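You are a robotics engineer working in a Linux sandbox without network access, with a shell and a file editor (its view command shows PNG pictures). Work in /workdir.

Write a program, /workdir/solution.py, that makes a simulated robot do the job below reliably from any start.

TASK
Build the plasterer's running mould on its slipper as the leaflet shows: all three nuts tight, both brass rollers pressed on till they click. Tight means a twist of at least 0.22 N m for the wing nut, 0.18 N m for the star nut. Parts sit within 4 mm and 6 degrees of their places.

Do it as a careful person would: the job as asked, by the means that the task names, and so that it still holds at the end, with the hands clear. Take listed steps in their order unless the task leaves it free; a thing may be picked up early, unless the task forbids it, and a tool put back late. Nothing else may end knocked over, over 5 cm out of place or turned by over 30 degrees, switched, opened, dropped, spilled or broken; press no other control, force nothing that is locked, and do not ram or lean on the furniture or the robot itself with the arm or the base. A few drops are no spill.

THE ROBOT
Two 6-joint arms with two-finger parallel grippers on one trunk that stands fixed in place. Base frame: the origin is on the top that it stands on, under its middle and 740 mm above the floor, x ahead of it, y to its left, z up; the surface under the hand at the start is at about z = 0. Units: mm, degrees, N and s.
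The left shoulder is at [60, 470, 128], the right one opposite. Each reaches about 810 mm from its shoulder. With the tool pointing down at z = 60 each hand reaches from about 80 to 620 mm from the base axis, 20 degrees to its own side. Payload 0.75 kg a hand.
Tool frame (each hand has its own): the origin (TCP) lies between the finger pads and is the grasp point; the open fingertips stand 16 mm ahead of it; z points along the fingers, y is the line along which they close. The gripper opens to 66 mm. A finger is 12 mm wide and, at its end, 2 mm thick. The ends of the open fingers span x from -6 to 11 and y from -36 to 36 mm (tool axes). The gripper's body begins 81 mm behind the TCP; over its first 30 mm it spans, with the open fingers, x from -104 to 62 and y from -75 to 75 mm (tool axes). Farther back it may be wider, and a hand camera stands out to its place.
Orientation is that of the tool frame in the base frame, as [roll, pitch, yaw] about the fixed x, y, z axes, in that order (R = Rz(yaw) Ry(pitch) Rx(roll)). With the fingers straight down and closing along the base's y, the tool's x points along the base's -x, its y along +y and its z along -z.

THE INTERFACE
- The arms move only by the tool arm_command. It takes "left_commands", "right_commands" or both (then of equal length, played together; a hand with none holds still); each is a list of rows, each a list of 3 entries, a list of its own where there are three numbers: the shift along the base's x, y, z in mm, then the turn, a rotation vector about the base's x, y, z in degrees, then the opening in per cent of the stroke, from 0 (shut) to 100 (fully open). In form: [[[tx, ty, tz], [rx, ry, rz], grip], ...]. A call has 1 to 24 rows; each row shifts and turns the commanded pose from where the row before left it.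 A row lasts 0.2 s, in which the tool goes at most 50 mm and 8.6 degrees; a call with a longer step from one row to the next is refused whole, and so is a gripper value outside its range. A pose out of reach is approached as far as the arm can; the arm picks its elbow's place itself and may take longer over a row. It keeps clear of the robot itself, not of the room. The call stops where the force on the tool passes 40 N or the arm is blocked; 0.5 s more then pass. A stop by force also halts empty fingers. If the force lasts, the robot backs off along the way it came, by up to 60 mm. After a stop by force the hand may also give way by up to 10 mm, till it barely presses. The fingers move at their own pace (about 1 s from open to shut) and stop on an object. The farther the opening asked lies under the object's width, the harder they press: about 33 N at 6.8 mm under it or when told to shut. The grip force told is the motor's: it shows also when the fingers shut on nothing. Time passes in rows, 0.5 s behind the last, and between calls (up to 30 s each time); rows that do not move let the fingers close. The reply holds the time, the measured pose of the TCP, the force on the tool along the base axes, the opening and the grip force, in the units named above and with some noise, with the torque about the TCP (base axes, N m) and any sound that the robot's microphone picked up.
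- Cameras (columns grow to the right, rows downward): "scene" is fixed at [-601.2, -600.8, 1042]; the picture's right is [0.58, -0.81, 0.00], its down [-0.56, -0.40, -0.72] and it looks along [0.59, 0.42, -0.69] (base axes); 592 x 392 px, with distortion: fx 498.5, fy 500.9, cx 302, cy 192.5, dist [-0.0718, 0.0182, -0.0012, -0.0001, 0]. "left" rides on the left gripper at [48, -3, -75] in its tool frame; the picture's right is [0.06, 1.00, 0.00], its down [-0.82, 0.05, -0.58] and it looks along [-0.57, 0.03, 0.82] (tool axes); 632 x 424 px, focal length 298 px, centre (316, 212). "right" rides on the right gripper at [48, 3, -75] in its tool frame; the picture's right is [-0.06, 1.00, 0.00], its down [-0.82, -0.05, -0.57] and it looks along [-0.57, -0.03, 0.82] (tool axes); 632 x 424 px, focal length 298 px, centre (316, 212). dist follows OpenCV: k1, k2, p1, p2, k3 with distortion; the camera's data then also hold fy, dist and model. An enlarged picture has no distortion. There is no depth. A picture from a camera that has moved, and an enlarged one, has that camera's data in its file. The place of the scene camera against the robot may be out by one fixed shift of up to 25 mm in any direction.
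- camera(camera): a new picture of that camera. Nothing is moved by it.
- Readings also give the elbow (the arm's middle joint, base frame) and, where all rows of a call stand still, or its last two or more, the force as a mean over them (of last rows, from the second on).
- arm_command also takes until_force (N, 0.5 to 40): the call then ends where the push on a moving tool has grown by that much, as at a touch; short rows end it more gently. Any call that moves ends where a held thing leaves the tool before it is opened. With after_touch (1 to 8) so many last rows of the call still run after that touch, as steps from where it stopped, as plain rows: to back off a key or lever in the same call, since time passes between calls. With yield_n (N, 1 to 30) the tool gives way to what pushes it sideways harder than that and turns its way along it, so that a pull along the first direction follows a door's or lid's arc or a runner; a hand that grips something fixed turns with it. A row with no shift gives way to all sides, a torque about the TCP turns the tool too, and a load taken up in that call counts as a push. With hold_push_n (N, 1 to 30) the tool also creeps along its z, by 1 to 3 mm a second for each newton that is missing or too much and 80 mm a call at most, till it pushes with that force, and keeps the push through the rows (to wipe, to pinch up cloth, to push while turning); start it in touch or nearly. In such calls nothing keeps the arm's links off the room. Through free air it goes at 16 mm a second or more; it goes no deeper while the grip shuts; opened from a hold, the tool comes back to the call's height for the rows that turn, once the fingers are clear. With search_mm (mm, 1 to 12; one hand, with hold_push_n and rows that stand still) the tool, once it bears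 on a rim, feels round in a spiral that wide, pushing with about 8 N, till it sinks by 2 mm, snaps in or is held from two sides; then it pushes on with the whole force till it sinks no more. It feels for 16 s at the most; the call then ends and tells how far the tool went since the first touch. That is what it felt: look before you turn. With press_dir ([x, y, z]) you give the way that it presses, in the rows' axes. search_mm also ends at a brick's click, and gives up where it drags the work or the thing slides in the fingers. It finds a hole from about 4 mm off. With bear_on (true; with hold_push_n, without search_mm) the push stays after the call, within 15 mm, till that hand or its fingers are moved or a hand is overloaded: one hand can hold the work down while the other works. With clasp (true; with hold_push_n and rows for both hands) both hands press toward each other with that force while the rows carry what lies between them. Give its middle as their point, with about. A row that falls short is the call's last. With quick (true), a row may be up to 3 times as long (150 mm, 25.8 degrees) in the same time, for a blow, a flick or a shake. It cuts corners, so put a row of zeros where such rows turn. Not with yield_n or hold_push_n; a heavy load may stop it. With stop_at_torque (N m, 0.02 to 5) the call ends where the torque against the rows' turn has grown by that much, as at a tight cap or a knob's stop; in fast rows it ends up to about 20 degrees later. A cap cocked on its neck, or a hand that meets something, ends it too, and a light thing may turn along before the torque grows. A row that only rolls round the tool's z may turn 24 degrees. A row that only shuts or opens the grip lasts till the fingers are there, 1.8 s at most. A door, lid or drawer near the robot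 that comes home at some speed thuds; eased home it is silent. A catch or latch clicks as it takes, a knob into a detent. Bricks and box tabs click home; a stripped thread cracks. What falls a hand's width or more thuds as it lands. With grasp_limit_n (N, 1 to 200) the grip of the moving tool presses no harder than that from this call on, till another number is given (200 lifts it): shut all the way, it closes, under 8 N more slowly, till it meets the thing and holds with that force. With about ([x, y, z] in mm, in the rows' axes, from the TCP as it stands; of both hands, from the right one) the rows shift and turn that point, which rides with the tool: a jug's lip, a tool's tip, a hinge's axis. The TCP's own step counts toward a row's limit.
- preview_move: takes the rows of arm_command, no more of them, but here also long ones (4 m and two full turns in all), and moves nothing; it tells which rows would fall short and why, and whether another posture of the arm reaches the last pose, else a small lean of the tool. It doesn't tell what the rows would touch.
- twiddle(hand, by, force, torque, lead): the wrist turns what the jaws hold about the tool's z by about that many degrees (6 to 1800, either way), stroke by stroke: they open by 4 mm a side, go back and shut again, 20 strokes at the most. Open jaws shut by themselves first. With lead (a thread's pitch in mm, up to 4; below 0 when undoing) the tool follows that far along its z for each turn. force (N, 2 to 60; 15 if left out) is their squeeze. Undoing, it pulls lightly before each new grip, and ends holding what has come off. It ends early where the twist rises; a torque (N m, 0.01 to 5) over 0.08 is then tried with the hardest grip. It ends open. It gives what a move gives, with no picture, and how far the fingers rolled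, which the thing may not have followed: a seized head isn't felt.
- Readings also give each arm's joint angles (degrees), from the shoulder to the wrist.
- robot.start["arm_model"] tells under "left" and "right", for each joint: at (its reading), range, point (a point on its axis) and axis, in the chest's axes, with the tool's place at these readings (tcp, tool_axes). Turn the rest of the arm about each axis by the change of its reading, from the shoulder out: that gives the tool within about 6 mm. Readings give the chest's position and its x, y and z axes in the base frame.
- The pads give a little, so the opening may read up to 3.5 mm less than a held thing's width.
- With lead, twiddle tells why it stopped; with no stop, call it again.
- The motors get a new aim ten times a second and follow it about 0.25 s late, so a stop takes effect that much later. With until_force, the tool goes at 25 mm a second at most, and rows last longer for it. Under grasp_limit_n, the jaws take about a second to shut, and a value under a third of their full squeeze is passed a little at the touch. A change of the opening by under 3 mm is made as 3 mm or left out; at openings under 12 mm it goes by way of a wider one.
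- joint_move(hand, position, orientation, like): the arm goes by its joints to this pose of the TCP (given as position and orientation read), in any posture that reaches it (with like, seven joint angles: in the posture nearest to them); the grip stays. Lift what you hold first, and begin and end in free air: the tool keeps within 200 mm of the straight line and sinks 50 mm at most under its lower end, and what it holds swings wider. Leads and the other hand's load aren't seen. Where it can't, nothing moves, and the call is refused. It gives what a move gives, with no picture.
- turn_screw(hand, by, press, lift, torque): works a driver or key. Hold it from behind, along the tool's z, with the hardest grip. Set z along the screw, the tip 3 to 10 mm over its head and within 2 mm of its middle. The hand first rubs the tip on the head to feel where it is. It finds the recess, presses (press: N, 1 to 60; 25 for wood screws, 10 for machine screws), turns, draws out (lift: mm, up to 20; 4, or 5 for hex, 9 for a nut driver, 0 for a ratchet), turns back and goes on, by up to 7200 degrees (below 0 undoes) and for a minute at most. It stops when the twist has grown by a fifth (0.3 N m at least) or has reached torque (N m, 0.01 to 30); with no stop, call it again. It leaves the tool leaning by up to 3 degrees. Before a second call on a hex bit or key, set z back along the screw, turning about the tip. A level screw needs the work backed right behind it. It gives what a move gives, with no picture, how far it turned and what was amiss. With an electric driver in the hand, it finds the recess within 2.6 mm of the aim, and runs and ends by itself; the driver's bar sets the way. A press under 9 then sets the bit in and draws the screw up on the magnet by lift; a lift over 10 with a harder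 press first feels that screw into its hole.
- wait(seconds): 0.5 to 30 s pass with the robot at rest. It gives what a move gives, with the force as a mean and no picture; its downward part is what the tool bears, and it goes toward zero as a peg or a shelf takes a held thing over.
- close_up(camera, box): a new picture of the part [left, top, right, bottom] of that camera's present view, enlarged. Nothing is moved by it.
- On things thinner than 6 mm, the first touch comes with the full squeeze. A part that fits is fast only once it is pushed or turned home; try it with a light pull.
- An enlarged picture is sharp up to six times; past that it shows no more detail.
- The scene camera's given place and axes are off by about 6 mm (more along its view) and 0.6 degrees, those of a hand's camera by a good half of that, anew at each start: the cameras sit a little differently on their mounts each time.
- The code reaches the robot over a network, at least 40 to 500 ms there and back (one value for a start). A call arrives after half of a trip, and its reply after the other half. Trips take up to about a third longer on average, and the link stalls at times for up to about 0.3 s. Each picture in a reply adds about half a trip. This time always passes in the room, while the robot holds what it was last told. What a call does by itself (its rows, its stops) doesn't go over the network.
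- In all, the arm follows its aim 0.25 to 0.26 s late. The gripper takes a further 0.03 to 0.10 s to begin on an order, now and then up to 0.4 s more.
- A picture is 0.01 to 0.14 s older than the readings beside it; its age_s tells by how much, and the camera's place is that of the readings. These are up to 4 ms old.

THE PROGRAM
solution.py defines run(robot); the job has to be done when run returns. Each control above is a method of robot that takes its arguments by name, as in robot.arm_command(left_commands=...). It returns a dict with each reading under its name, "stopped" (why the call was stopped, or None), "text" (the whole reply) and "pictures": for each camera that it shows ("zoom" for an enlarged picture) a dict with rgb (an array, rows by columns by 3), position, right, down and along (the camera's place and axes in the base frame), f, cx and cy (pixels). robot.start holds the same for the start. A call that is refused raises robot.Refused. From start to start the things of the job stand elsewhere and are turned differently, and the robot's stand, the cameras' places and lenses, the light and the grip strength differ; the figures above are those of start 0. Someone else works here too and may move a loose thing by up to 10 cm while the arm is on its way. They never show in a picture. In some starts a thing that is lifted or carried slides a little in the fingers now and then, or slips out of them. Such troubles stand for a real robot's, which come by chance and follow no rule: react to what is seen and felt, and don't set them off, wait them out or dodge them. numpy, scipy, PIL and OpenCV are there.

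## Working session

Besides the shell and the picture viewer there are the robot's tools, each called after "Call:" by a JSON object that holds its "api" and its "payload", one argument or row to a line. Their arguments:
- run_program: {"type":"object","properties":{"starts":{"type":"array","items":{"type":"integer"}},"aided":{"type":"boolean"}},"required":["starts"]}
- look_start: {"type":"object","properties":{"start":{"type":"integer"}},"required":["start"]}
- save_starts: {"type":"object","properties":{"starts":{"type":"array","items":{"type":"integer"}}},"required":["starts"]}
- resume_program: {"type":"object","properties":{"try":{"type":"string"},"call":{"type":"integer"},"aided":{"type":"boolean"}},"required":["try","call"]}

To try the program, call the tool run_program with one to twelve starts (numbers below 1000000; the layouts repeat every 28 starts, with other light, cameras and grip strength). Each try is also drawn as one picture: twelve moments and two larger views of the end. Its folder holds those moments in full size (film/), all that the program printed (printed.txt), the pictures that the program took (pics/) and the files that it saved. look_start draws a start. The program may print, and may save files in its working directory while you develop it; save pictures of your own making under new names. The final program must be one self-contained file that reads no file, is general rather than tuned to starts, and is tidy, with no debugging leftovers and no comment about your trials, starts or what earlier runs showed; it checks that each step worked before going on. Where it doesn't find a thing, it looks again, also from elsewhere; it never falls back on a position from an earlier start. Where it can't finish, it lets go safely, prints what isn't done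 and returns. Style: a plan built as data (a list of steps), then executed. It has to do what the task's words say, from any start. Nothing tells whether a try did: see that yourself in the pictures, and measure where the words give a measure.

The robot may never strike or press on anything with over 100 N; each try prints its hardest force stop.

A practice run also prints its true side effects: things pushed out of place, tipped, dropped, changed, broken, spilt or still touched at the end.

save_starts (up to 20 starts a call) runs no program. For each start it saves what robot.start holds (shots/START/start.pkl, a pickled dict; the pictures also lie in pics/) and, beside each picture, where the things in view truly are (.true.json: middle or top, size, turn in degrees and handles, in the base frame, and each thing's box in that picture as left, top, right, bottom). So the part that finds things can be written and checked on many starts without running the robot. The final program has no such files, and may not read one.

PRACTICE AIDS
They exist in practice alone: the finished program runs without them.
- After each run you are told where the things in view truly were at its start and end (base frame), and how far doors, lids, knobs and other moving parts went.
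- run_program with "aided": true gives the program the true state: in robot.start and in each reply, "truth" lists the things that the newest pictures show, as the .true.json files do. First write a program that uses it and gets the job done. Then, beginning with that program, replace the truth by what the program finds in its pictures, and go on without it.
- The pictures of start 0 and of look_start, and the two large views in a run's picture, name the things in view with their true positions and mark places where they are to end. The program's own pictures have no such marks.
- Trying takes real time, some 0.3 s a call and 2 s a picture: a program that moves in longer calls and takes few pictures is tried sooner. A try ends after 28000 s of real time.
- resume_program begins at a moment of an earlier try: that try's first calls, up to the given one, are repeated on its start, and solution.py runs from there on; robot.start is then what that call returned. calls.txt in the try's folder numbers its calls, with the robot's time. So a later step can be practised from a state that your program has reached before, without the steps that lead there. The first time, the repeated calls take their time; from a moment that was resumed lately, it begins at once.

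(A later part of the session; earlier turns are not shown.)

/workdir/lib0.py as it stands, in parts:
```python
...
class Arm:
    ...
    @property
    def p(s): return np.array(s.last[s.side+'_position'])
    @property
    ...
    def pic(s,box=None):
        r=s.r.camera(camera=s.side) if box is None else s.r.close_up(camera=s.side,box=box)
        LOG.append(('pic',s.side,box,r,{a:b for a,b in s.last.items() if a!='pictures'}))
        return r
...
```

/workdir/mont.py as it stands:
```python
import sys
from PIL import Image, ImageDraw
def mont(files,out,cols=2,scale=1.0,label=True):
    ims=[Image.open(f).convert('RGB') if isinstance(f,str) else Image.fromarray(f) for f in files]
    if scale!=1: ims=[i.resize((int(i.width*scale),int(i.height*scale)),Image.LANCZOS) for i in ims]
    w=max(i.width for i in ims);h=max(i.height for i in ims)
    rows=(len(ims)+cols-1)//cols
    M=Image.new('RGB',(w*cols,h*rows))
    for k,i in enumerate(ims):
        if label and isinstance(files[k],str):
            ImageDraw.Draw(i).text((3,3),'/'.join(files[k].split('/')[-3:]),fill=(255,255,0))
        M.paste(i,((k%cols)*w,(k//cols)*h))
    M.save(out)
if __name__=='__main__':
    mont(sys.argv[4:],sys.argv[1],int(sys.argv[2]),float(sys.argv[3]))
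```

View /workdir/v/a.png

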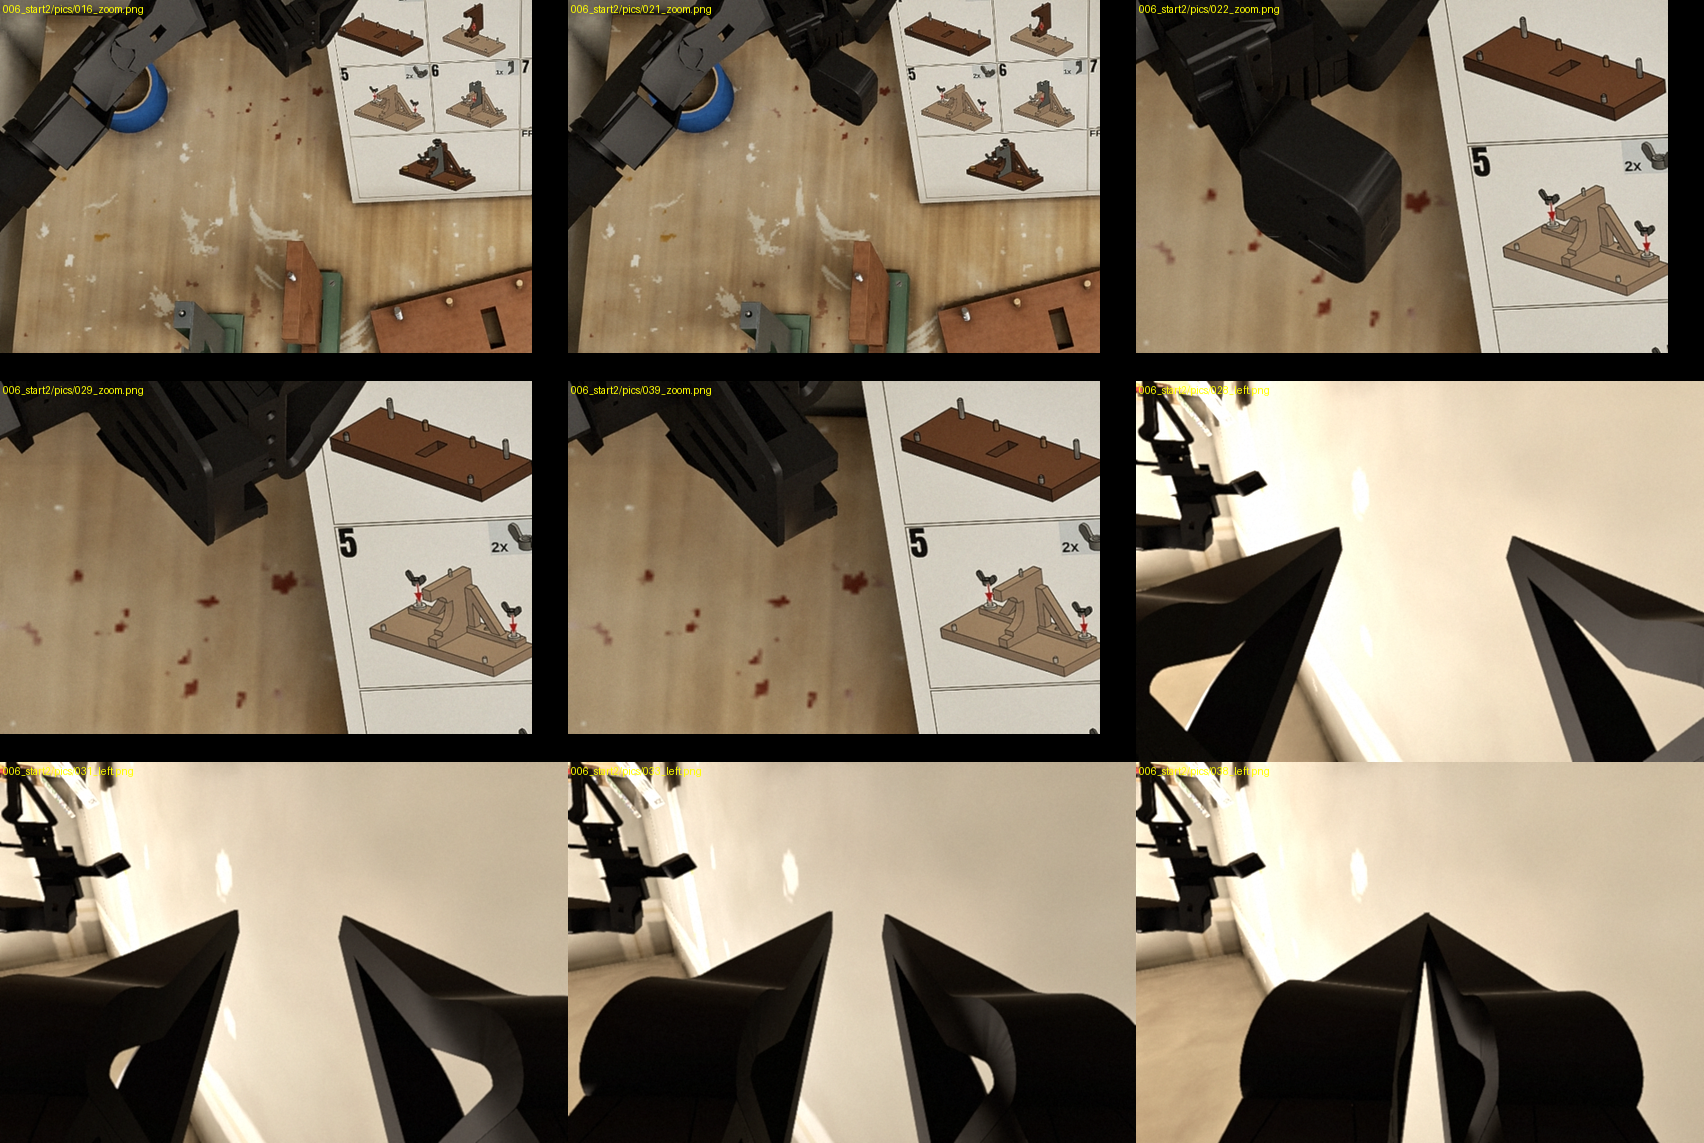

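View /workdir/v/b.png

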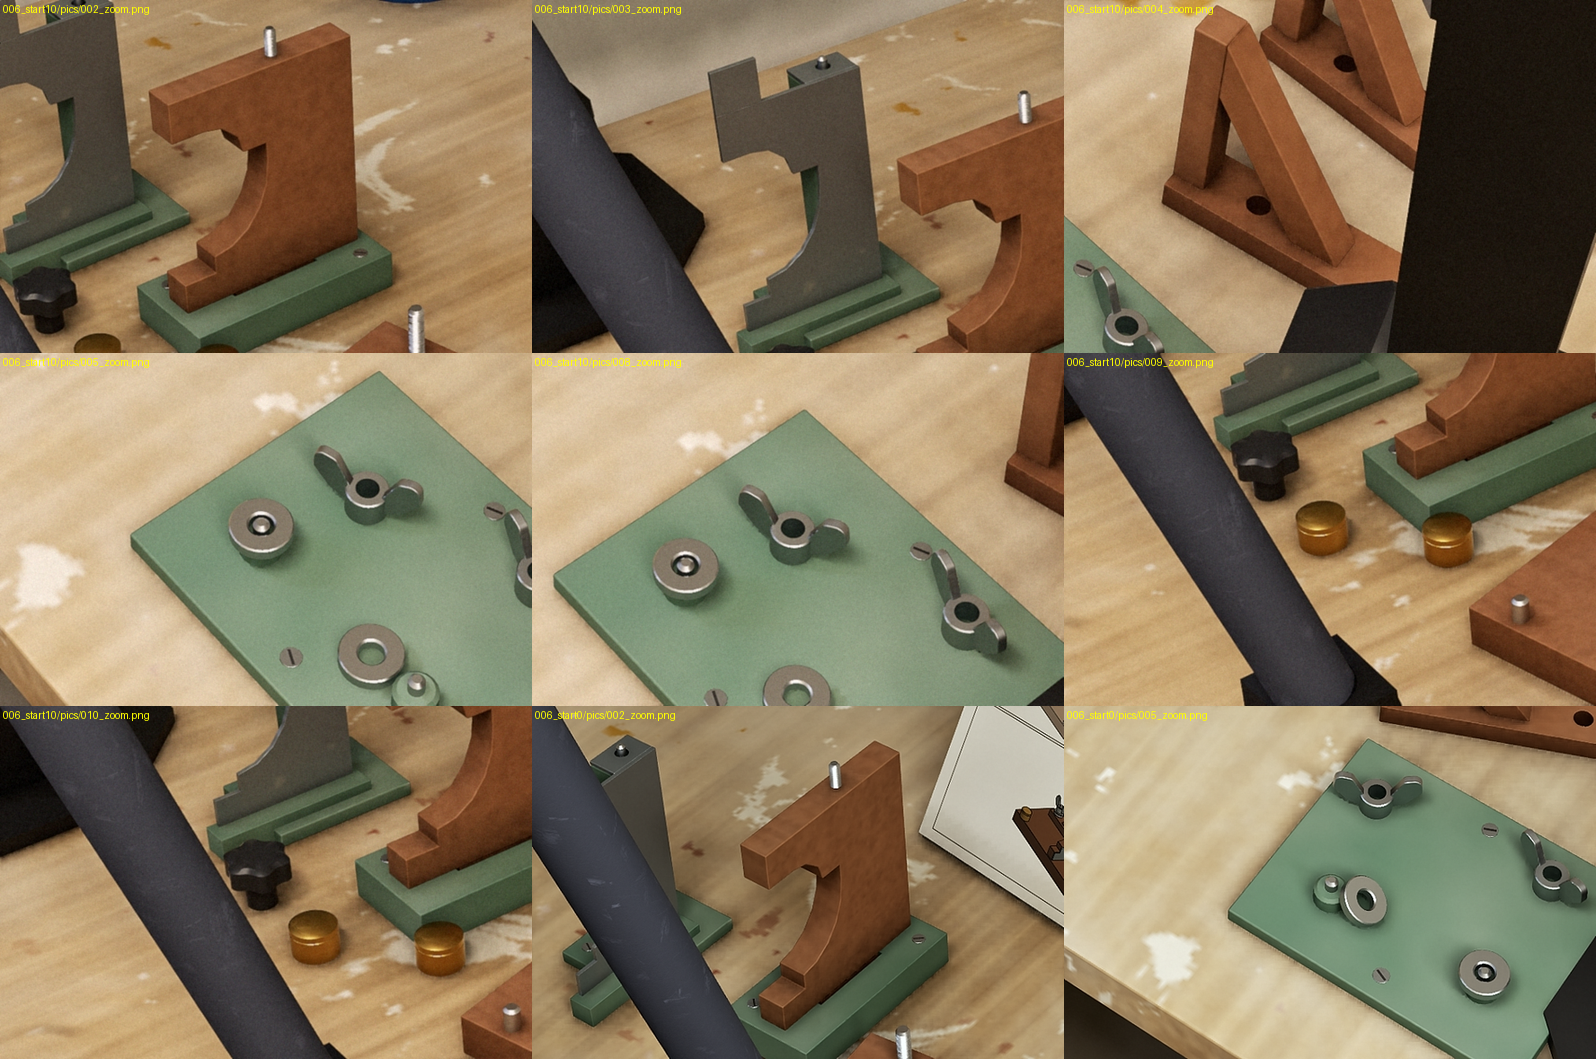

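```bash
cd /workdir
cat > dev.py <<'E'
import numpy as np, json, cv2, pickle
from PIL import Image
def load(f):
    j=json.load(open(f[:-4]+'.json'));p={k:(np.array(v) if isinstance(v,list) else v) for k,v in j.items()}
    p['rgb']=np.array(Image.open(f).convert('RGB'));return p
def proj(pic,P):
    d=np.atleast_2d(P)-pic['position'];z=d@pic['along']
    return np.c_[pic['cx']+pic['f']*(d@pic['right'])/z,pic['cy']+pic['f']*(d@pic['down'])/z]
def rect(pic,O,A,B,ar,br,s=4,grid=10):
    a=np.arange(ar[0],ar[1],1/s);b=np.arange(br[1],br[0],-1/s)
    aa,bb=np.meshgrid(a,b);P=np.array(O)+aa[...,None]*np.array(A)+bb[...,None]*np.array(B)
    uv=proj(pic,P.reshape(-1,3)).reshape(*aa.shape,2).astype('f4')
    im=cv2.remap(pic['rgb'],uv[...,0],uv[...,1],cv2.INTER_CUBIC);ov=im.copy()
    for g in range(int(np.ceil(ar[0]/grid))*grid,int(ar[1]),grid):
        x=int((g-ar[0])*s);cv2.line(ov,(x,0),(x,len(b)),(0,255,255),1)
        if g%(2*grid)==0:cv2.putText(im,str(g),(x+1,12),0,.4,(0,0,255),1);cv2.putText(ov,str(g),(x+1,12),0,.4,(0,0,255),1)
    for g in range(int(np.ceil(br[0]/grid))*grid,int(br[1]),grid):
        y=int((br[1]-g)*s);cv2.line(ov,(0,y),(len(a),y),(0,255,255),1)
        if g%(2*grid)==0:cv2.putText(im,str(g),(1,y-1),0,.4,(0,0,255),1);cv2.putText(ov,str(g),(1,y-1),0,.4,(0,0,255),1)
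    return cv2.addWeighted(im,.7,ov,.3,0)
def shift(pic,P,uv):
    "turn the camera's principal point so that P lands on uv"
    d=np.array(uv)-proj(pic,P)[0];pic=dict(pic);pic['cx']+=d[0];pic['cy']+=d[1];return pic
E
python3 - <<'E'
from dev import *; from mont import mont
p=load('runs/006_start10/pics/002_zoom.png')
p=shift(p,[270,186,148],np.array([350,31])/.9)
a=rect(p,[215,186,0],[1,0,0],[0,0,1],(-70,70),(-5,170),4.4)
p=load('runs/006_start10/pics/003_zoom.png')
p=shift(p,[120.5,303.5,163],np.array([708-532,73])/.9)
b=rect(p,[161,303.5,0],[1,0,0],[0,0,1],(-60,70),(-5,170),4.4)
p=load('runs/006_start10/pics/004_zoom.png')
h=np.radians(12);X=np.array([np.cos(h),np.sin(h),0]);Y=np.array([-np.sin(h),np.cos(h),0]);O=np.array([164,-344,0])
p=shift(p,O-14*X+56*Y,np.array([1162-1064,202])/.9)
c=rect(p,O-8*X,-Y,[0,0,1],(-70,60),(-10,110),4.4)
mont([a,b,c],'v/a.png',3)
p=load('runs/006_start2/pics/001_zoom.png')
h=np.radians(16);X=np.array([np.cos(h),np.sin(h),0]);Y=np.array([-np.sin(h),np.cos(h),0]);O=np.array([212,-24,22])
Image.fromarray(rect(p,O,-Y,X,(-160,160),(-75,75),4.4)).save('v/b.png')
E
```

```text
(no output)
```

View /workdir/v/a.png

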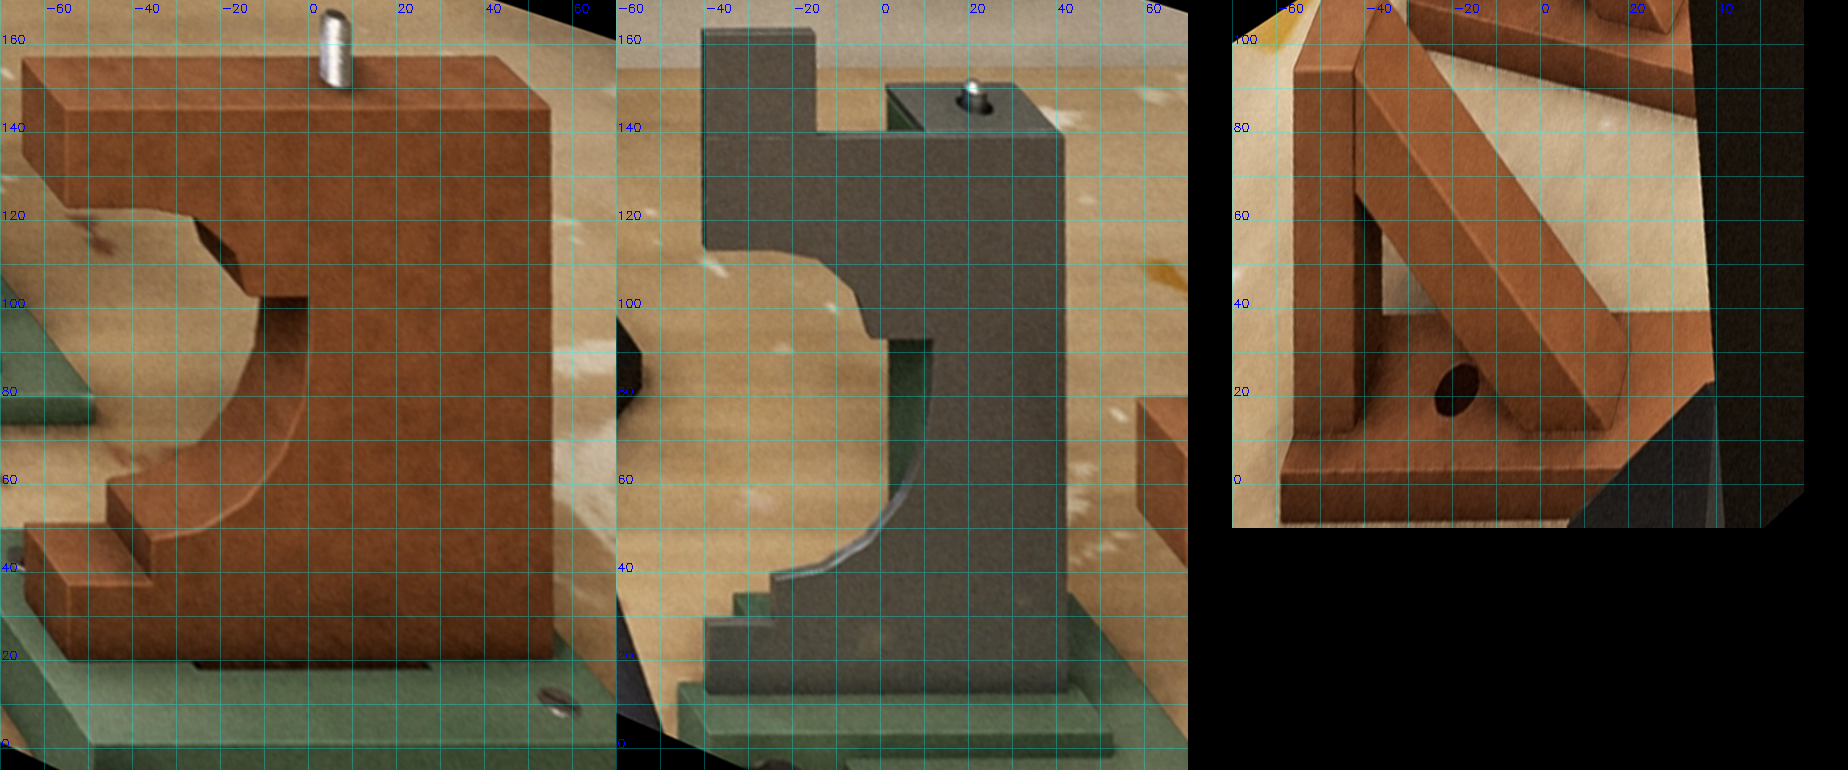

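View /workdir/v/b.png

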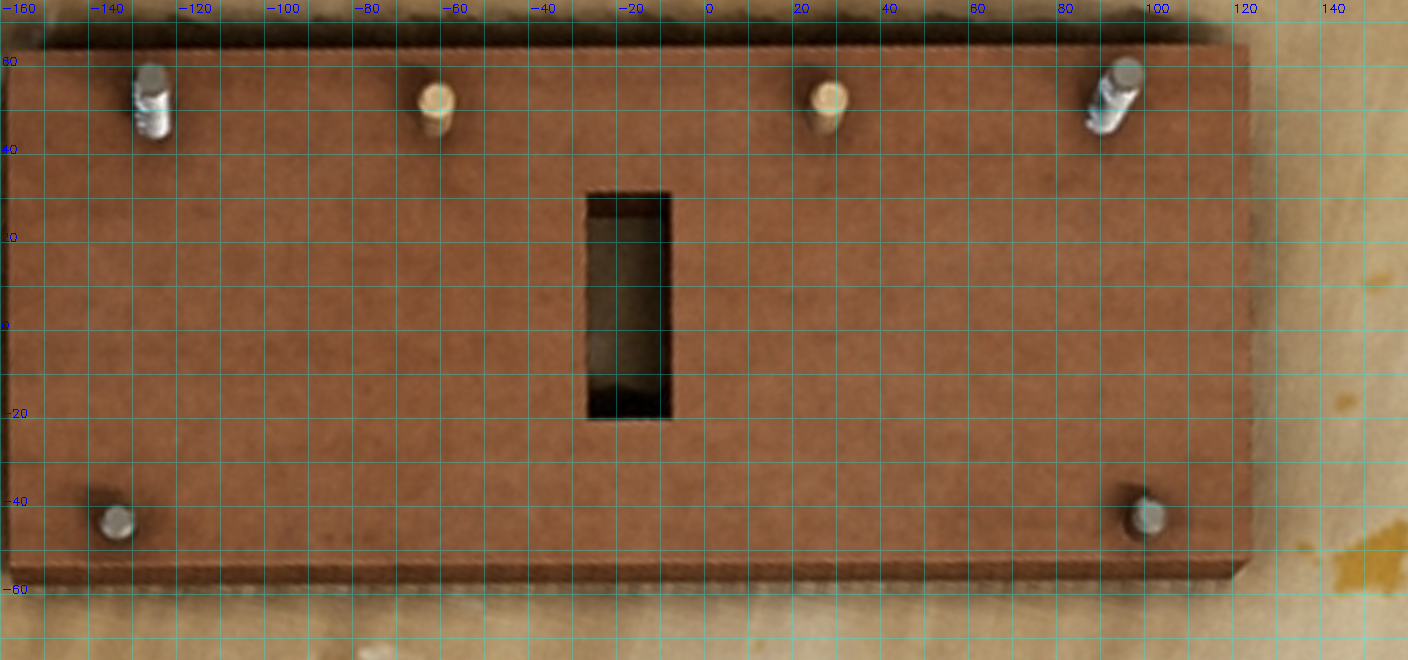

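```bash
cd /workdir; mkdir -p src; cat > src/a_geom.py <<'E'
import numpy as np
import cv2
from scipy import ndimage
from scipy.spatial.transform import Rotation

X, Y, Z = np.eye(3)


# ---------------------------------------------------------------- geometry

def turn(vector):
    """Rotation matrix of a rotation vector in degrees."""
    return Rotation.from_rotvec(np.array(vector, float), degrees=True).as_matrix()


def turn_of(matrix):
    """Rotation vector in degrees of a rotation matrix."""
    return Rotation.from_matrix(matrix).as_rotvec(degrees=True)


def pose(place=(0, 0, 0), axes=None):
    T = np.eye(4)
    T[:3, 3] = place
    if axes is not None:
        T[:3, :3] = axes
    return T


def flat(x, y, z=0.0, heading=0.0):
    """An upright pose."""
    return pose((x, y, z), turn(Z * heading))


def inv(T):
    return pose(-T[:3, :3].T @ T[:3, 3], T[:3, :3].T)


def at(T, points):
    return np.asarray(points, float) @ T[:3, :3].T + T[:3, 3]


def moved(T, shift):
    return pose(T[:3, 3] + shift, T[:3, :3])


def nudge(step):
    """The pose of six numbers: a shift in mm and a turn in degrees."""
    return pose(step[:3], turn(step[3:]))


def step_of(T):
    return np.r_[T[:3, 3], turn_of(T[:3, :3])]


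def blend(A, B, share):
    return pose(A[:3, 3] + share * (B[:3, 3] - A[:3, 3]),
                turn(share * turn_of(B[:3, :3] @ A[:3, :3].T)) @ A[:3, :3])


def norm(v):
    return float(np.linalg.norm(v))


def unit(v):
    return v / np.maximum(np.linalg.norm(v, axis=-1, keepdims=True), 1e-9)


def wrap(angle, period=360.0):
    return (angle + period / 2) % period - period / 2


def bearing(v):
    return float(np.degrees(np.arctan2(v[1], v[0])))


def heading_of(T):
    return bearing(T[:3, 1]) - 90


def tilt_of(T):
    return float(np.degrees(np.arccos(np.clip(abs(T[2, 2]), 0, 1))))


def downward(heading, lean=0.0, roll=0.0):
    """Tool axes with the fingers down and the camera looking along the heading.
    A positive lean swings the fingertips back, towards the camera's side."""
    return turn(Z * heading) @ turn(X * roll) @ turn(Y * (lean + 180))


def twists(T):
    """Base-frame twists (about the origin, in radians) of the six small steps of a frame."""
    R = T[:3, :3]
    G = np.zeros((6, 6))
    G[:3, :3] = R
    G[3:, 3:] = np.radians(R)
    G[:3, 3:] = np.cross(T[:3, 3], G[3:, 3:].T).T
    return G


# ---------------------------------------------------------------- the arms' kinematics

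UPPER_ARM = np.array([60.0, 0.0, 300.0])
FOREARM, HAND_LENGTH = 300.0, 199.7
JOINT_LOW = np.array([-75.0, -98.0, 20.0, -170.0, 8.0, -168.0])
JOINT_HIGH = np.array([75.0, 66.0, 172.0, 170.0, 122.0, 168.0])


def forward(shoulder, q):
    """The tool's pose, and each joint's point and axis."""
    R1 = turn(Z * q[0])
    elbow = shoulder + R1 @ turn(Y * q[1]) @ UPPER_ARM
    R3 = R1 @ turn(Y * (q[1] + q[2] - 90))
    wrist = elbow + R3[:, 0] * FOREARM
    R5 = R3 @ turn(X * q[3]) @ turn(Y * q[4])
    T = pose(wrist + R5[:, 0] * HAND_LENGTH, R5 @ turn(X * q[5]) @ turn(Y * 90))
    points = np.array([shoulder, shoulder, elbow, wrist, wrist, wrist])
    axes = np.array([Z, R1[:, 1], R1[:, 1], R3[:, 0], R5[:, 1], R5[:, 0]])
    return T, points, axes


def inverse(shoulder, T):
    """The joint angles of a tool pose; out of reach, the arm is stretched towards it."""
    w = T[:3, 3] - T[:3, 2] * HAND_LENGTH - shoulder
    swing, far, upper = bearing(w), norm(w), norm(UPPER_ARM)
    inner = np.degrees(np.arccos(np.clip((upper ** 2 + far ** 2 - FOREARM ** 2) / (2 * upper * far), -1, 1)))
    bend = np.degrees(np.arccos(np.clip((far ** 2 - upper ** 2 - FOREARM ** 2) / (2 * upper * FOREARM), -1, 1)))
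    crank = bearing(UPPER_ARM[[2, 0]])
    lift, elbow = bearing((w[2], norm(w[:2]))) - inner - crank, bend + crank
    M = (turn(Z * swing) @ turn(Y * (lift + elbow - 90))).T @ T[:3, :3] @ turn(Y * -90)
    pitch = np.degrees(np.arccos(np.clip(M[0, 0], -1, 1)))
    return np.array([swing, lift, elbow, bearing((-M[2, 0], M[1, 0])), pitch, bearing((M[0, 2], M[0, 1]))])


def joint_room(q):
    """Degrees left to the nearest joint limit."""
    return float(min((q - JOINT_LOW).min(), (JOINT_HIGH - q).min()))
E
cat > lib1.py <<'E'
import pickle
LOG=[]
class A1:
    def __init__(s,robot,side):
        s.r=robot;s.side=side;s.last=robot.start;s.g=100
        s.sh=np.array([60,470 if side=='left' else -470,128.]);s.cmd=s.T
    @property
    def T(s): return pose(s.last[s.side+'_position'],Rotation.from_euler('xyz',s.last[s.side+'_orientation'],degrees=True).as_matrix())
    @property
    def q(s): return inverse(s.sh,s.T)
    def path(s,Ts,**k):
        rows=[];a=s.cmd
        for b in Ts:
            rows.append([list(b[:3,3]-a[:3,3]),list(turn_of(b[:3,:3]@a[:3,:3].T)),s.g]);a=b
        for i in range(0,len(rows),24):
            s.last=s.r.arm_command(**{s.side+'_commands':rows[i:i+24]},**k)
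        s.cmd=a
        LOG.append(('cmd',s.side,s.cmd,s.T,{a:b for a,b in s.last.items() if a not in('pictures','truth')}))
        if s.last['stopped']: print('STOP',s.last['stopped'])
    def goq(s,q):
        q0=inverse(s.sh,s.cmd)
        for n in range(1,200):
            Ts=[forward(s.sh,q0+(q-q0)*i/n)[0] for i in range(n+1)]
            if all(norm(a[:3,3]-b[:3,3])<40 and norm(turn_of(a[:3,:3]@b[:3,:3].T))<8.3 for a,b in zip(Ts,Ts[1:])):break
        s.path(Ts[1:])
    def go(s,p,R):
        q=inverse(s.sh,pose(p,R))
        if joint_room(q)<0: print('skip',p,q.round());return False
        s.goq(q);return True
    def pic(s,box=None,cam=None):
        r=s.r.camera(camera=cam or s.side) if box is None else s.r.close_up(camera=cam or s.side,box=box)
        p=list(r['pictures'].values())[0]
        LOG.append(('pic',s.side,p,s.T,s.last[s.side+'_opening'],box));return p
    def zoom(s,P,size,full):
        d=np.array(P)-full['position'];z=d@full['along'];u=full['cx']+full['f']*(d@full['right'])/z;v=full['cy']+full['f']*(d@full['down'])/z
        H,W=424,632;h=min(max(size*full['f']/z,H/6),H);w=h*W/H
        u=np.clip(u,w/2,W-w/2);v=np.clip(v,h/2,H-h/2)
        return s.pic([int(u-w/2),int(v-h/2),int(u+w/2),int(v+h/2)])
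def dump(robot): pickle.dump((LOG,robot.start.get('truth')),open('log.pkl','wb'))
def truth(robot,name): return [t for t in robot.start['truth'] if name in t['name']]
E
python3 - <<'E'
exec(open('/workdir/src/a_geom.py').read())
T=pose([396.1,469.2,249.1],Rotation.from_euler('xyz',[179.9,-.9,179.9],degrees=True).as_matrix());print(inverse(np.array([60,470,128.]),T).round(2))
T=pose([309.5,-349.5,254.8],Rotation.from_euler('xyz',[-179.8,-.7,180],degrees=True).as_matrix());print(inverse(np.array([60,-470,128.]),T).round(2))
q=np.array([20,10,100,30,60,-40.]);print(inverse(np.zeros(3),forward(np.zeros(3),q)[0]))
E
cat src/a_geom.py lib1.py > solution.py; cat >> solution.py <<'E'
def run(robot):
    L=A1(robot,'left');R=A1(robot,'right')
    rng=np.random.default_rng(int(abs(robot.start['left_position'][2])*10))
    sl=np.array(truth(robot,'slipper')[0]['centre'])
    for A,sg,zlo in((L,1,225),(R,-1,150)):
        A.go([260,sg*330,280],downward(-sg*60))
        k=0
        while k<24:
            h=-sg*rng.uniform(-30,200);lean=rng.choice([0,0,rng.uniform(-20,20)]);roll=rng.choice([0,0,rng.uniform(-20,20)])
            Rm=downward(h,lean,roll)
            z=rng.uniform(zlo,300)
            tgt=np.array([sl[0],sl[1]+sg*rng.uniform(0,1 if k%3 else 3)*90,20])
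            d=Rm@np.array([-np.sin(.3),0,np.cos(.3)])
            p=tgt-d*(z+55)/-d[2]-Rm@np.array([48,0,-75])+np.r_[rng.normal(0,15,2),0]
            if not(140<p[0]<265) or p[1]*sg<-10 or joint_room(inverse(A.sh,pose(p,Rm)))<1: continue
            if p[0]<200 and abs(p[1])<120: continue
            if A.go(p,Rm): A.pic();k+=1
        A.go([260,sg*330,280],downward(-sg*60))
        A.go([330,sg*420,280],downward(0))
    for A,sg in((L,1),(R,-1)):
        for p in([230,sg*30,230],[240,sg*250,230]):
            A.go(p,downward(-sg*70));q0=inverse(A.sh,A.cmd)
            LOG.append(('mark','friction'))
            dq=np.array([.3,.5,.4,.5,.4,.4])
            for a in [1,2,3,4,4,3,2,1,0,-1,-2,-3,-3,-2,-1,0,1,2]:
                A.goq(q0+a*dq)
            LOG.append(('mark','end'))
        A.go([330,sg*420,280],downward(0))
    if abs(sl[0]-212)<1:
        R.go([250,-150,330],downward(75,-55))
        for h in(0,-90,-45):
            L.go([280,130,300],downward(h));f=R.pic();R.zoom(L.T[:3,3]+Z*70,230,f);R.zoom(L.T[:3,3]+Z*20,90,f)
        L.go([330,420,280],downward(0))
        R.go([200,-280,200],downward(0));R.go([45,-280,110],downward(-10,30));f=R.pic()
        R.zoom([45,-300,10],170,f)
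        for t in truth(robot,'wing')+truth(robot,'washer'): R.zoom(t['centre'],45,f)
        R.go([200,-280,200],downward(0))
        L.go([60,240,260],downward(-10,25));L.go([30,250,170],downward(-10,35));f=L.pic()
        for t in truth(robot,'star')+truth(robot,'roller')[1:]: L.zoom(t['centre'],45,f)
        L.go([60,240,260],downward(-10,25))
    dump(robot)
E
```

```text
[-1.900e-01 -3.850e+00  9.052e+01  1.000e-01  9.423e+01 -9.000e-02]
[ 25.69 -15.   100.95   0.12  94.77  25.7 ]
[ 20.  10. 100.  30.  60. -40.]
```

Call:
{"api": "run_program", "payload": {
  "starts": [2,5,9],
  "aided": true
}}

```text
start 2: the program ran to its end; ended at 226 s after 209 calls; force stops 0; side effects: none; picture: runs/007_start2/film.png
truly, at the start (base frame, mm): mould slipper middle [212.0, -24.0, 27.0], turned -74.0 degrees; mould stock middle [215.0, 195.0, 83.0], turned -90.0 degrees; zinc template middle [161.0, 314.0, 89.0], turned -90.0 degrees; mould brace middle [177.0, -349.0, 48.0], turned -92.0 degrees; thick washer middle [23.0, -282.0, 11.0], turned -101.0 degrees; mould brace middle [256.0, -340.0, 48.0], turned -117.0 degrees; thick washer middle [16.0, -320.0, 11.0], turned -88.0 degrees; wing nut middle [81.0, -267.0, 20.0], turned -61.0 degrees; guide roller middle [136.0, 157.0, 9.0], turned -88.0 degrees; wing nut middle [67.0, -329.0, 20.0], turned -98.0 degrees; guide roller middle [-2.0, 285.0, 9.0], turned -76.0 degrees; star nut middle [-5.0, 228.0, 15.0], turned -63.0 degrees; masking tape roll middle [510.0, 450.0, 18.0], turned -90.0 degrees; leaflet middle [485.0, -46.0, 133.0], turned -86.0 degrees
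truly, at the end (base frame, mm): mould slipper middle [212.0, -24.0, 27.0], turned -74.0 degrees; mould stock middle [215.0, 195.0, 83.0], turned -90.0 degrees; zinc template middle [161.0, 314.0, 89.0], turned -90.0 degrees; mould brace middle [177.0, -349.0, 48.0], turned -92.0 degrees; thick washer middle [23.0, -282.0, 11.0], turned -101.0 degrees; mould brace middle [256.0, -340.0, 48.0], turned -117.0 degrees; thick washer middle [16.0, -320.0, 11.0], turned -88.0 degrees; wing nut middle [81.0, -267.0, 20.0], turned -61.0 degrees; guide roller middle [136.0, 157.0, 9.0], turned -88.0 degrees; wing nut middle [67.0, -329.0, 20.0], turned -98.0 degrees; guide roller middle [-2.0, 285.0, 9.0], turned -76.0 degrees; star nut middle [-5.0, 228.0, 15.0], turned -63.0 degrees; leaflet middle [485.0, -46.0, 133.0], turned -86.0 degrees

start 5: the program ran to its end; ended at 199 s after 181 calls; force stops 0; side effects: none; picture: runs/007_start5/film.png
truly, at the start (base frame, mm): mould slipper middle [216.0, -59.0, 27.0], turned -96.0 degrees; mould stock middle [215.0, 195.0, 83.0], turned -90.0 degrees; zinc template middle [161.0, 314.0, 89.0], turned -90.0 degrees; mould brace middle [133.0, -307.0, 48.0], turned -80.0 degrees; thick washer middle [12.0, -260.0, 21.0], turned -90.0 degrees; mould brace middle [201.0, -327.0, 48.0], turned -106.0 degrees; thick washer middle [15.0, -323.0, 16.0], turned -111.0 degrees; wing nut middle [80.0, -251.0, 20.0], turned -75.0 degrees; guide roller middle [101.0, 123.0, 9.0], turned -91.0 degrees; wing nut middle [61.0, -337.0, 20.0], turned -114.0 degrees; guide roller middle [99.0, 267.0, 9.0], turned -109.0 degrees; star nut middle [12.0, 298.0, 15.0], turned -115.0 degrees; masking tape roll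 middle [510.0, 450.0, 18.0], turned -90.0 degrees; leaflet middle [480.0, -161.0, 133.0], turned -95.0 degrees
truly, at the end (base frame, mm): mould slipper middle [216.0, -59.0, 27.0], turned -96.0 degrees; mould stock middle [215.0, 195.0, 83.0], turned -90.0 degrees; zinc template middle [161.0, 314.0, 89.0], turned -90.0 degrees; mould brace middle [133.0, -307.0, 48.0], turned -80.0 degrees; thick washer middle [12.0, -260.0, 21.0], turned -90.0 degrees; mould brace middle [201.0, -327.0, 48.0], turned -106.0 degrees; thick washer middle [15.0, -323.0, 16.0], turned -111.0 degrees; wing nut middle [80.0, -251.0, 20.0], turned -75.0 degrees; guide roller middle [101.0, 123.0, 9.0], turned -91.0 degrees; wing nut middle [61.0, -337.0, 20.0], turned -114.0 degrees; guide roller middle [99.0, 267.0, 9.0], turned -109.0 degrees; star nut middle [12.0, 298.0, 15.0], turned -115.0 degrees; masking tape roll middle [510.0, 450.0, 18.0], turned -90.0 degrees; leaflet middle [480.0, -161.0, 133.0], turned -95.0 degrees

start 9: the program ran to its end; ended at 219 s after 180 calls; force stops 0; side effects: none; picture: runs/007_start9/film.png
truly, at the start (base frame, mm): mould slipper middle [137.0, -26.0, 27.0], turned -85.0 degrees; mould stock middle [215.0, 195.0, 83.0], turned -90.0 degrees; zinc template middle [161.0, 314.0, 89.0], turned -90.0 degrees; mould brace middle [144.0, -322.0, 48.0], turned -105.0 degrees; thick washer middle [47.0, -266.0, 11.0], turned -88.0 degrees; mould brace middle [226.0, -350.0, 48.0], turned -113.0 degrees; thick washer middle [12.0, -340.0, 21.0], turned -90.0 degrees; wing nut middle [82.0, -261.0, 20.0], turned -85.0 degrees; guide roller middle [31.0, 179.0, 9.0], turned -90.0 degrees; wing nut middle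 [65.0, -330.0, 20.0], turned -74.0 degrees; guide roller middle [127.0, 255.0, 9.0], turned -113.0 degrees; star nut middle [5.0, 329.0, 15.0], turned -76.0 degrees; masking tape roll middle [510.0, 450.0, 18.0], turned -90.0 degrees; leaflet middle [475.0, 11.0, 133.0], turned -85.0 degrees
truly, at the end (base frame, mm): mould slipper middle [137.0, -26.0, 27.0], turned -85.0 degrees; mould stock middle [215.0, 195.0, 83.0], turned -90.0 degrees; zinc template middle [161.0, 314.0, 89.0], turned -90.0 degrees; mould brace middle [144.0, -322.0, 48.0], turned -105.0 degrees; thick washer middle [47.0, -266.0, 11.0], turned -88.0 degrees; mould brace middle [226.0, -350.0, 48.0], turned -113.0 degrees; thick washer middle [12.0, -340.0, 21.0], turned -90.0 degrees; wing nut middle [82.0, -261.0, 20.0], turned -85.0 degrees; guide roller middle [31.0, 179.0, 9.0], turned -90.0 degrees; wing nut middle [65.0, -330.0, 20.0], turned -74.0 degrees; guide roller middle [127.0, 255.0, 9.0], turned -113.0 degrees; star nut middle [5.0, 329.0, 15.0], turned -76.0 degrees; masking tape roll middle [510.0, 450.0, 18.0], turned -90.0 degrees
```

```bash
cd /workdir; cat runs/007*/printed.txt; P=runs/007_start2/pics; python3 mont.py v/a.png 3 0.9 $(ls $P/*zoom.png | head -6);  python3 mont.py v/b.png 3 0.8 $(ls $P/*zoom.png | tail -7) $(ls $P/*right.png | tail -1) $(ls $P/*left.png | tail -1); ls $P/*zoom.png
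```

```text
runs/007_start2/pics/211_zoom.png
runs/007_start2/pics/212_zoom.png
runs/007_start2/pics/215_zoom.png
runs/007_start2/pics/216_zoom.png
runs/007_start2/pics/220_zoom.png
runs/007_start2/pics/221_zoom.png
runs/007_start2/pics/226_zoom.png
runs/007_start2/pics/227_zoom.png
runs/007_start2/pics/228_zoom.png
runs/007_start2/pics/229_zoom.png
runs/007_start2/pics/230_zoom.png
runs/007_start2/pics/236_zoom.png
runs/007_start2/pics/237_zoom.png
```

View /workdir/v/a.png

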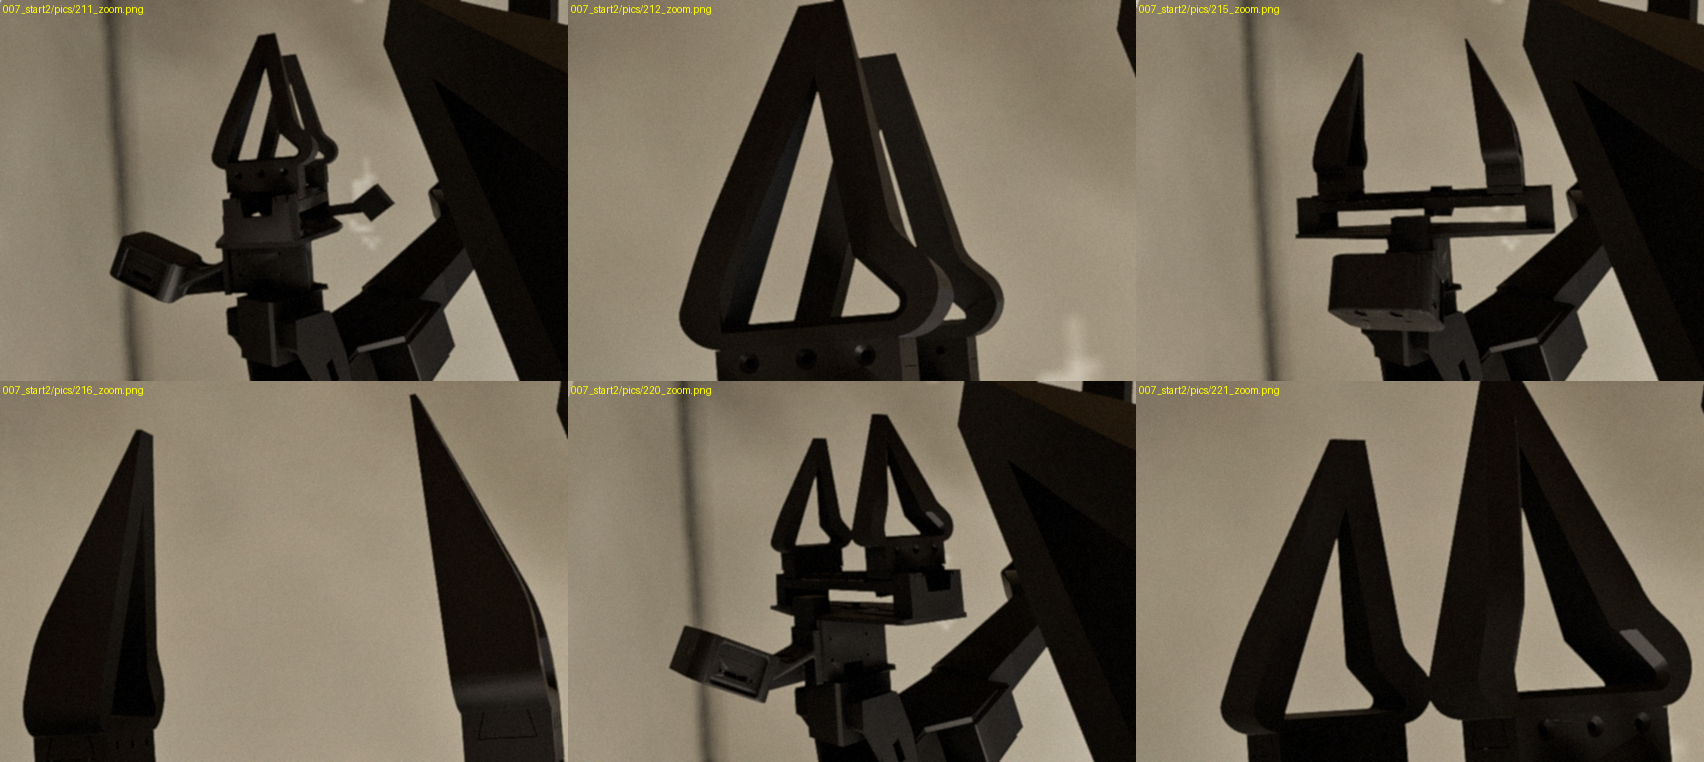

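View /workdir/v/b.png

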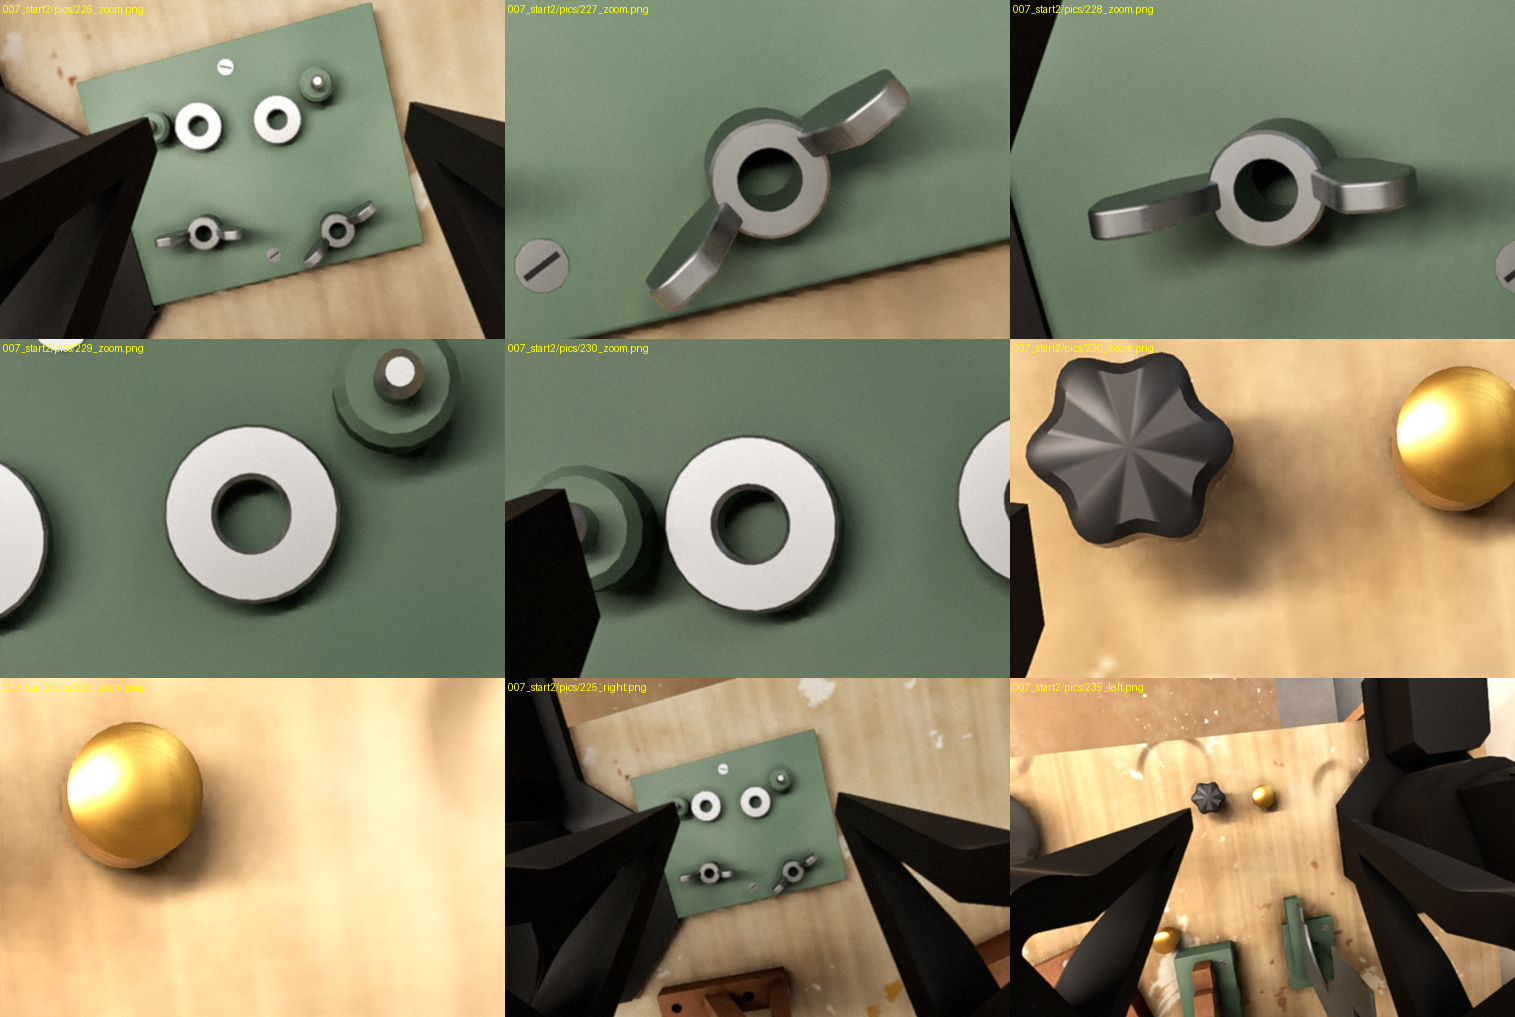

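```bash
cd /workdir; python3 - <<'E'
from dev import *; from mont import mont
exec(open('src/a_geom.py').read())
LOG,tr=pickle.load(open('runs/007_start2/log.pkl','rb'))
pics=[l for l in LOG if l[0]=='pic' and l[5] is not None]
cm=[l for l in LOG if l[0]=='cmd' and l[1]=='left']
Ts=[c[3] for c in cm if abs(c[2][1,3]-130)<1 and abs(c[2][0,3]-280)<1]
out=[]
def br(p):
    p=dict(p);p['rgb']=(255*(p['rgb']/255.)**.55).astype('u1');return p
T=Ts[0];p=shift(br(pics[0][2]),at(T,[2.5,-34,16]),np.array([267,34])/.9)
out.append(rect(p,at(T,[0,-34,0]),T[:3,0],T[:3,2],(-60,60),(-110,25),4.6))
out.append(rect(p,at(T,[0,0,0]),T[:3,0],T[:3,2],(-120,90),(-200,25),2.75))
T=Ts[1];p=shift(br(pics[2][2]),at(T,[2.5,33,16]),np.array([1466-1136,39])/.9)
print(proj(p,at(T,[[2.5,-33,16],[2.5,33,16]])))
out.append(rect(p,at(T,[-15,0,0]),T[:3,1],T[:3,2],(-90,90),(-170,25),3.2))
mont(out,'v/a.png',3)
out=[]
p=load('runs/006_start10/pics/008_zoom.png');h=np.radians(-66);A=np.array([np.cos(h),np.sin(h),0]);B=np.array([-A[1],A[0],0])
p=shift(p,[53,-270,18],np.array([793-532,528-353])/.9)
out.append(rect(p,np.array([53,-270,8])-1.7*B,A,Z,(-26,26),(-8,30),9,5))
p=load('runs/006_start10/pics/009_zoom.png');v=unit(np.array([113,250,0])-p['position']);A=unit(np.cross(v,Z));B=np.cross(A,v);print(v)
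p=shift(p,[113,250,0],np.array([1269-1064,494-353])/.9)
out.append(rect(p,[113,250,0],A,Z,(-26,26),(-8,45),9,5))
p=shift(p,[113,199,0],np.array([1323-1064,541-353])/.9)
out.append(rect(p,[113,199,0],A,Z,(-26,26),(-12,35),9,5))
p=pics[6][2]
out.append(rect(p,[45,-300,8],Y,-X,(-90,90),(-70,70),2.7))
mont(out,'v/b.png',4)
E
```

```text
[[486.68188774  32.73539507]
 [366.66666667  43.33333333]]
[ 0.3584737   0.73218779 -0.57913525]
```

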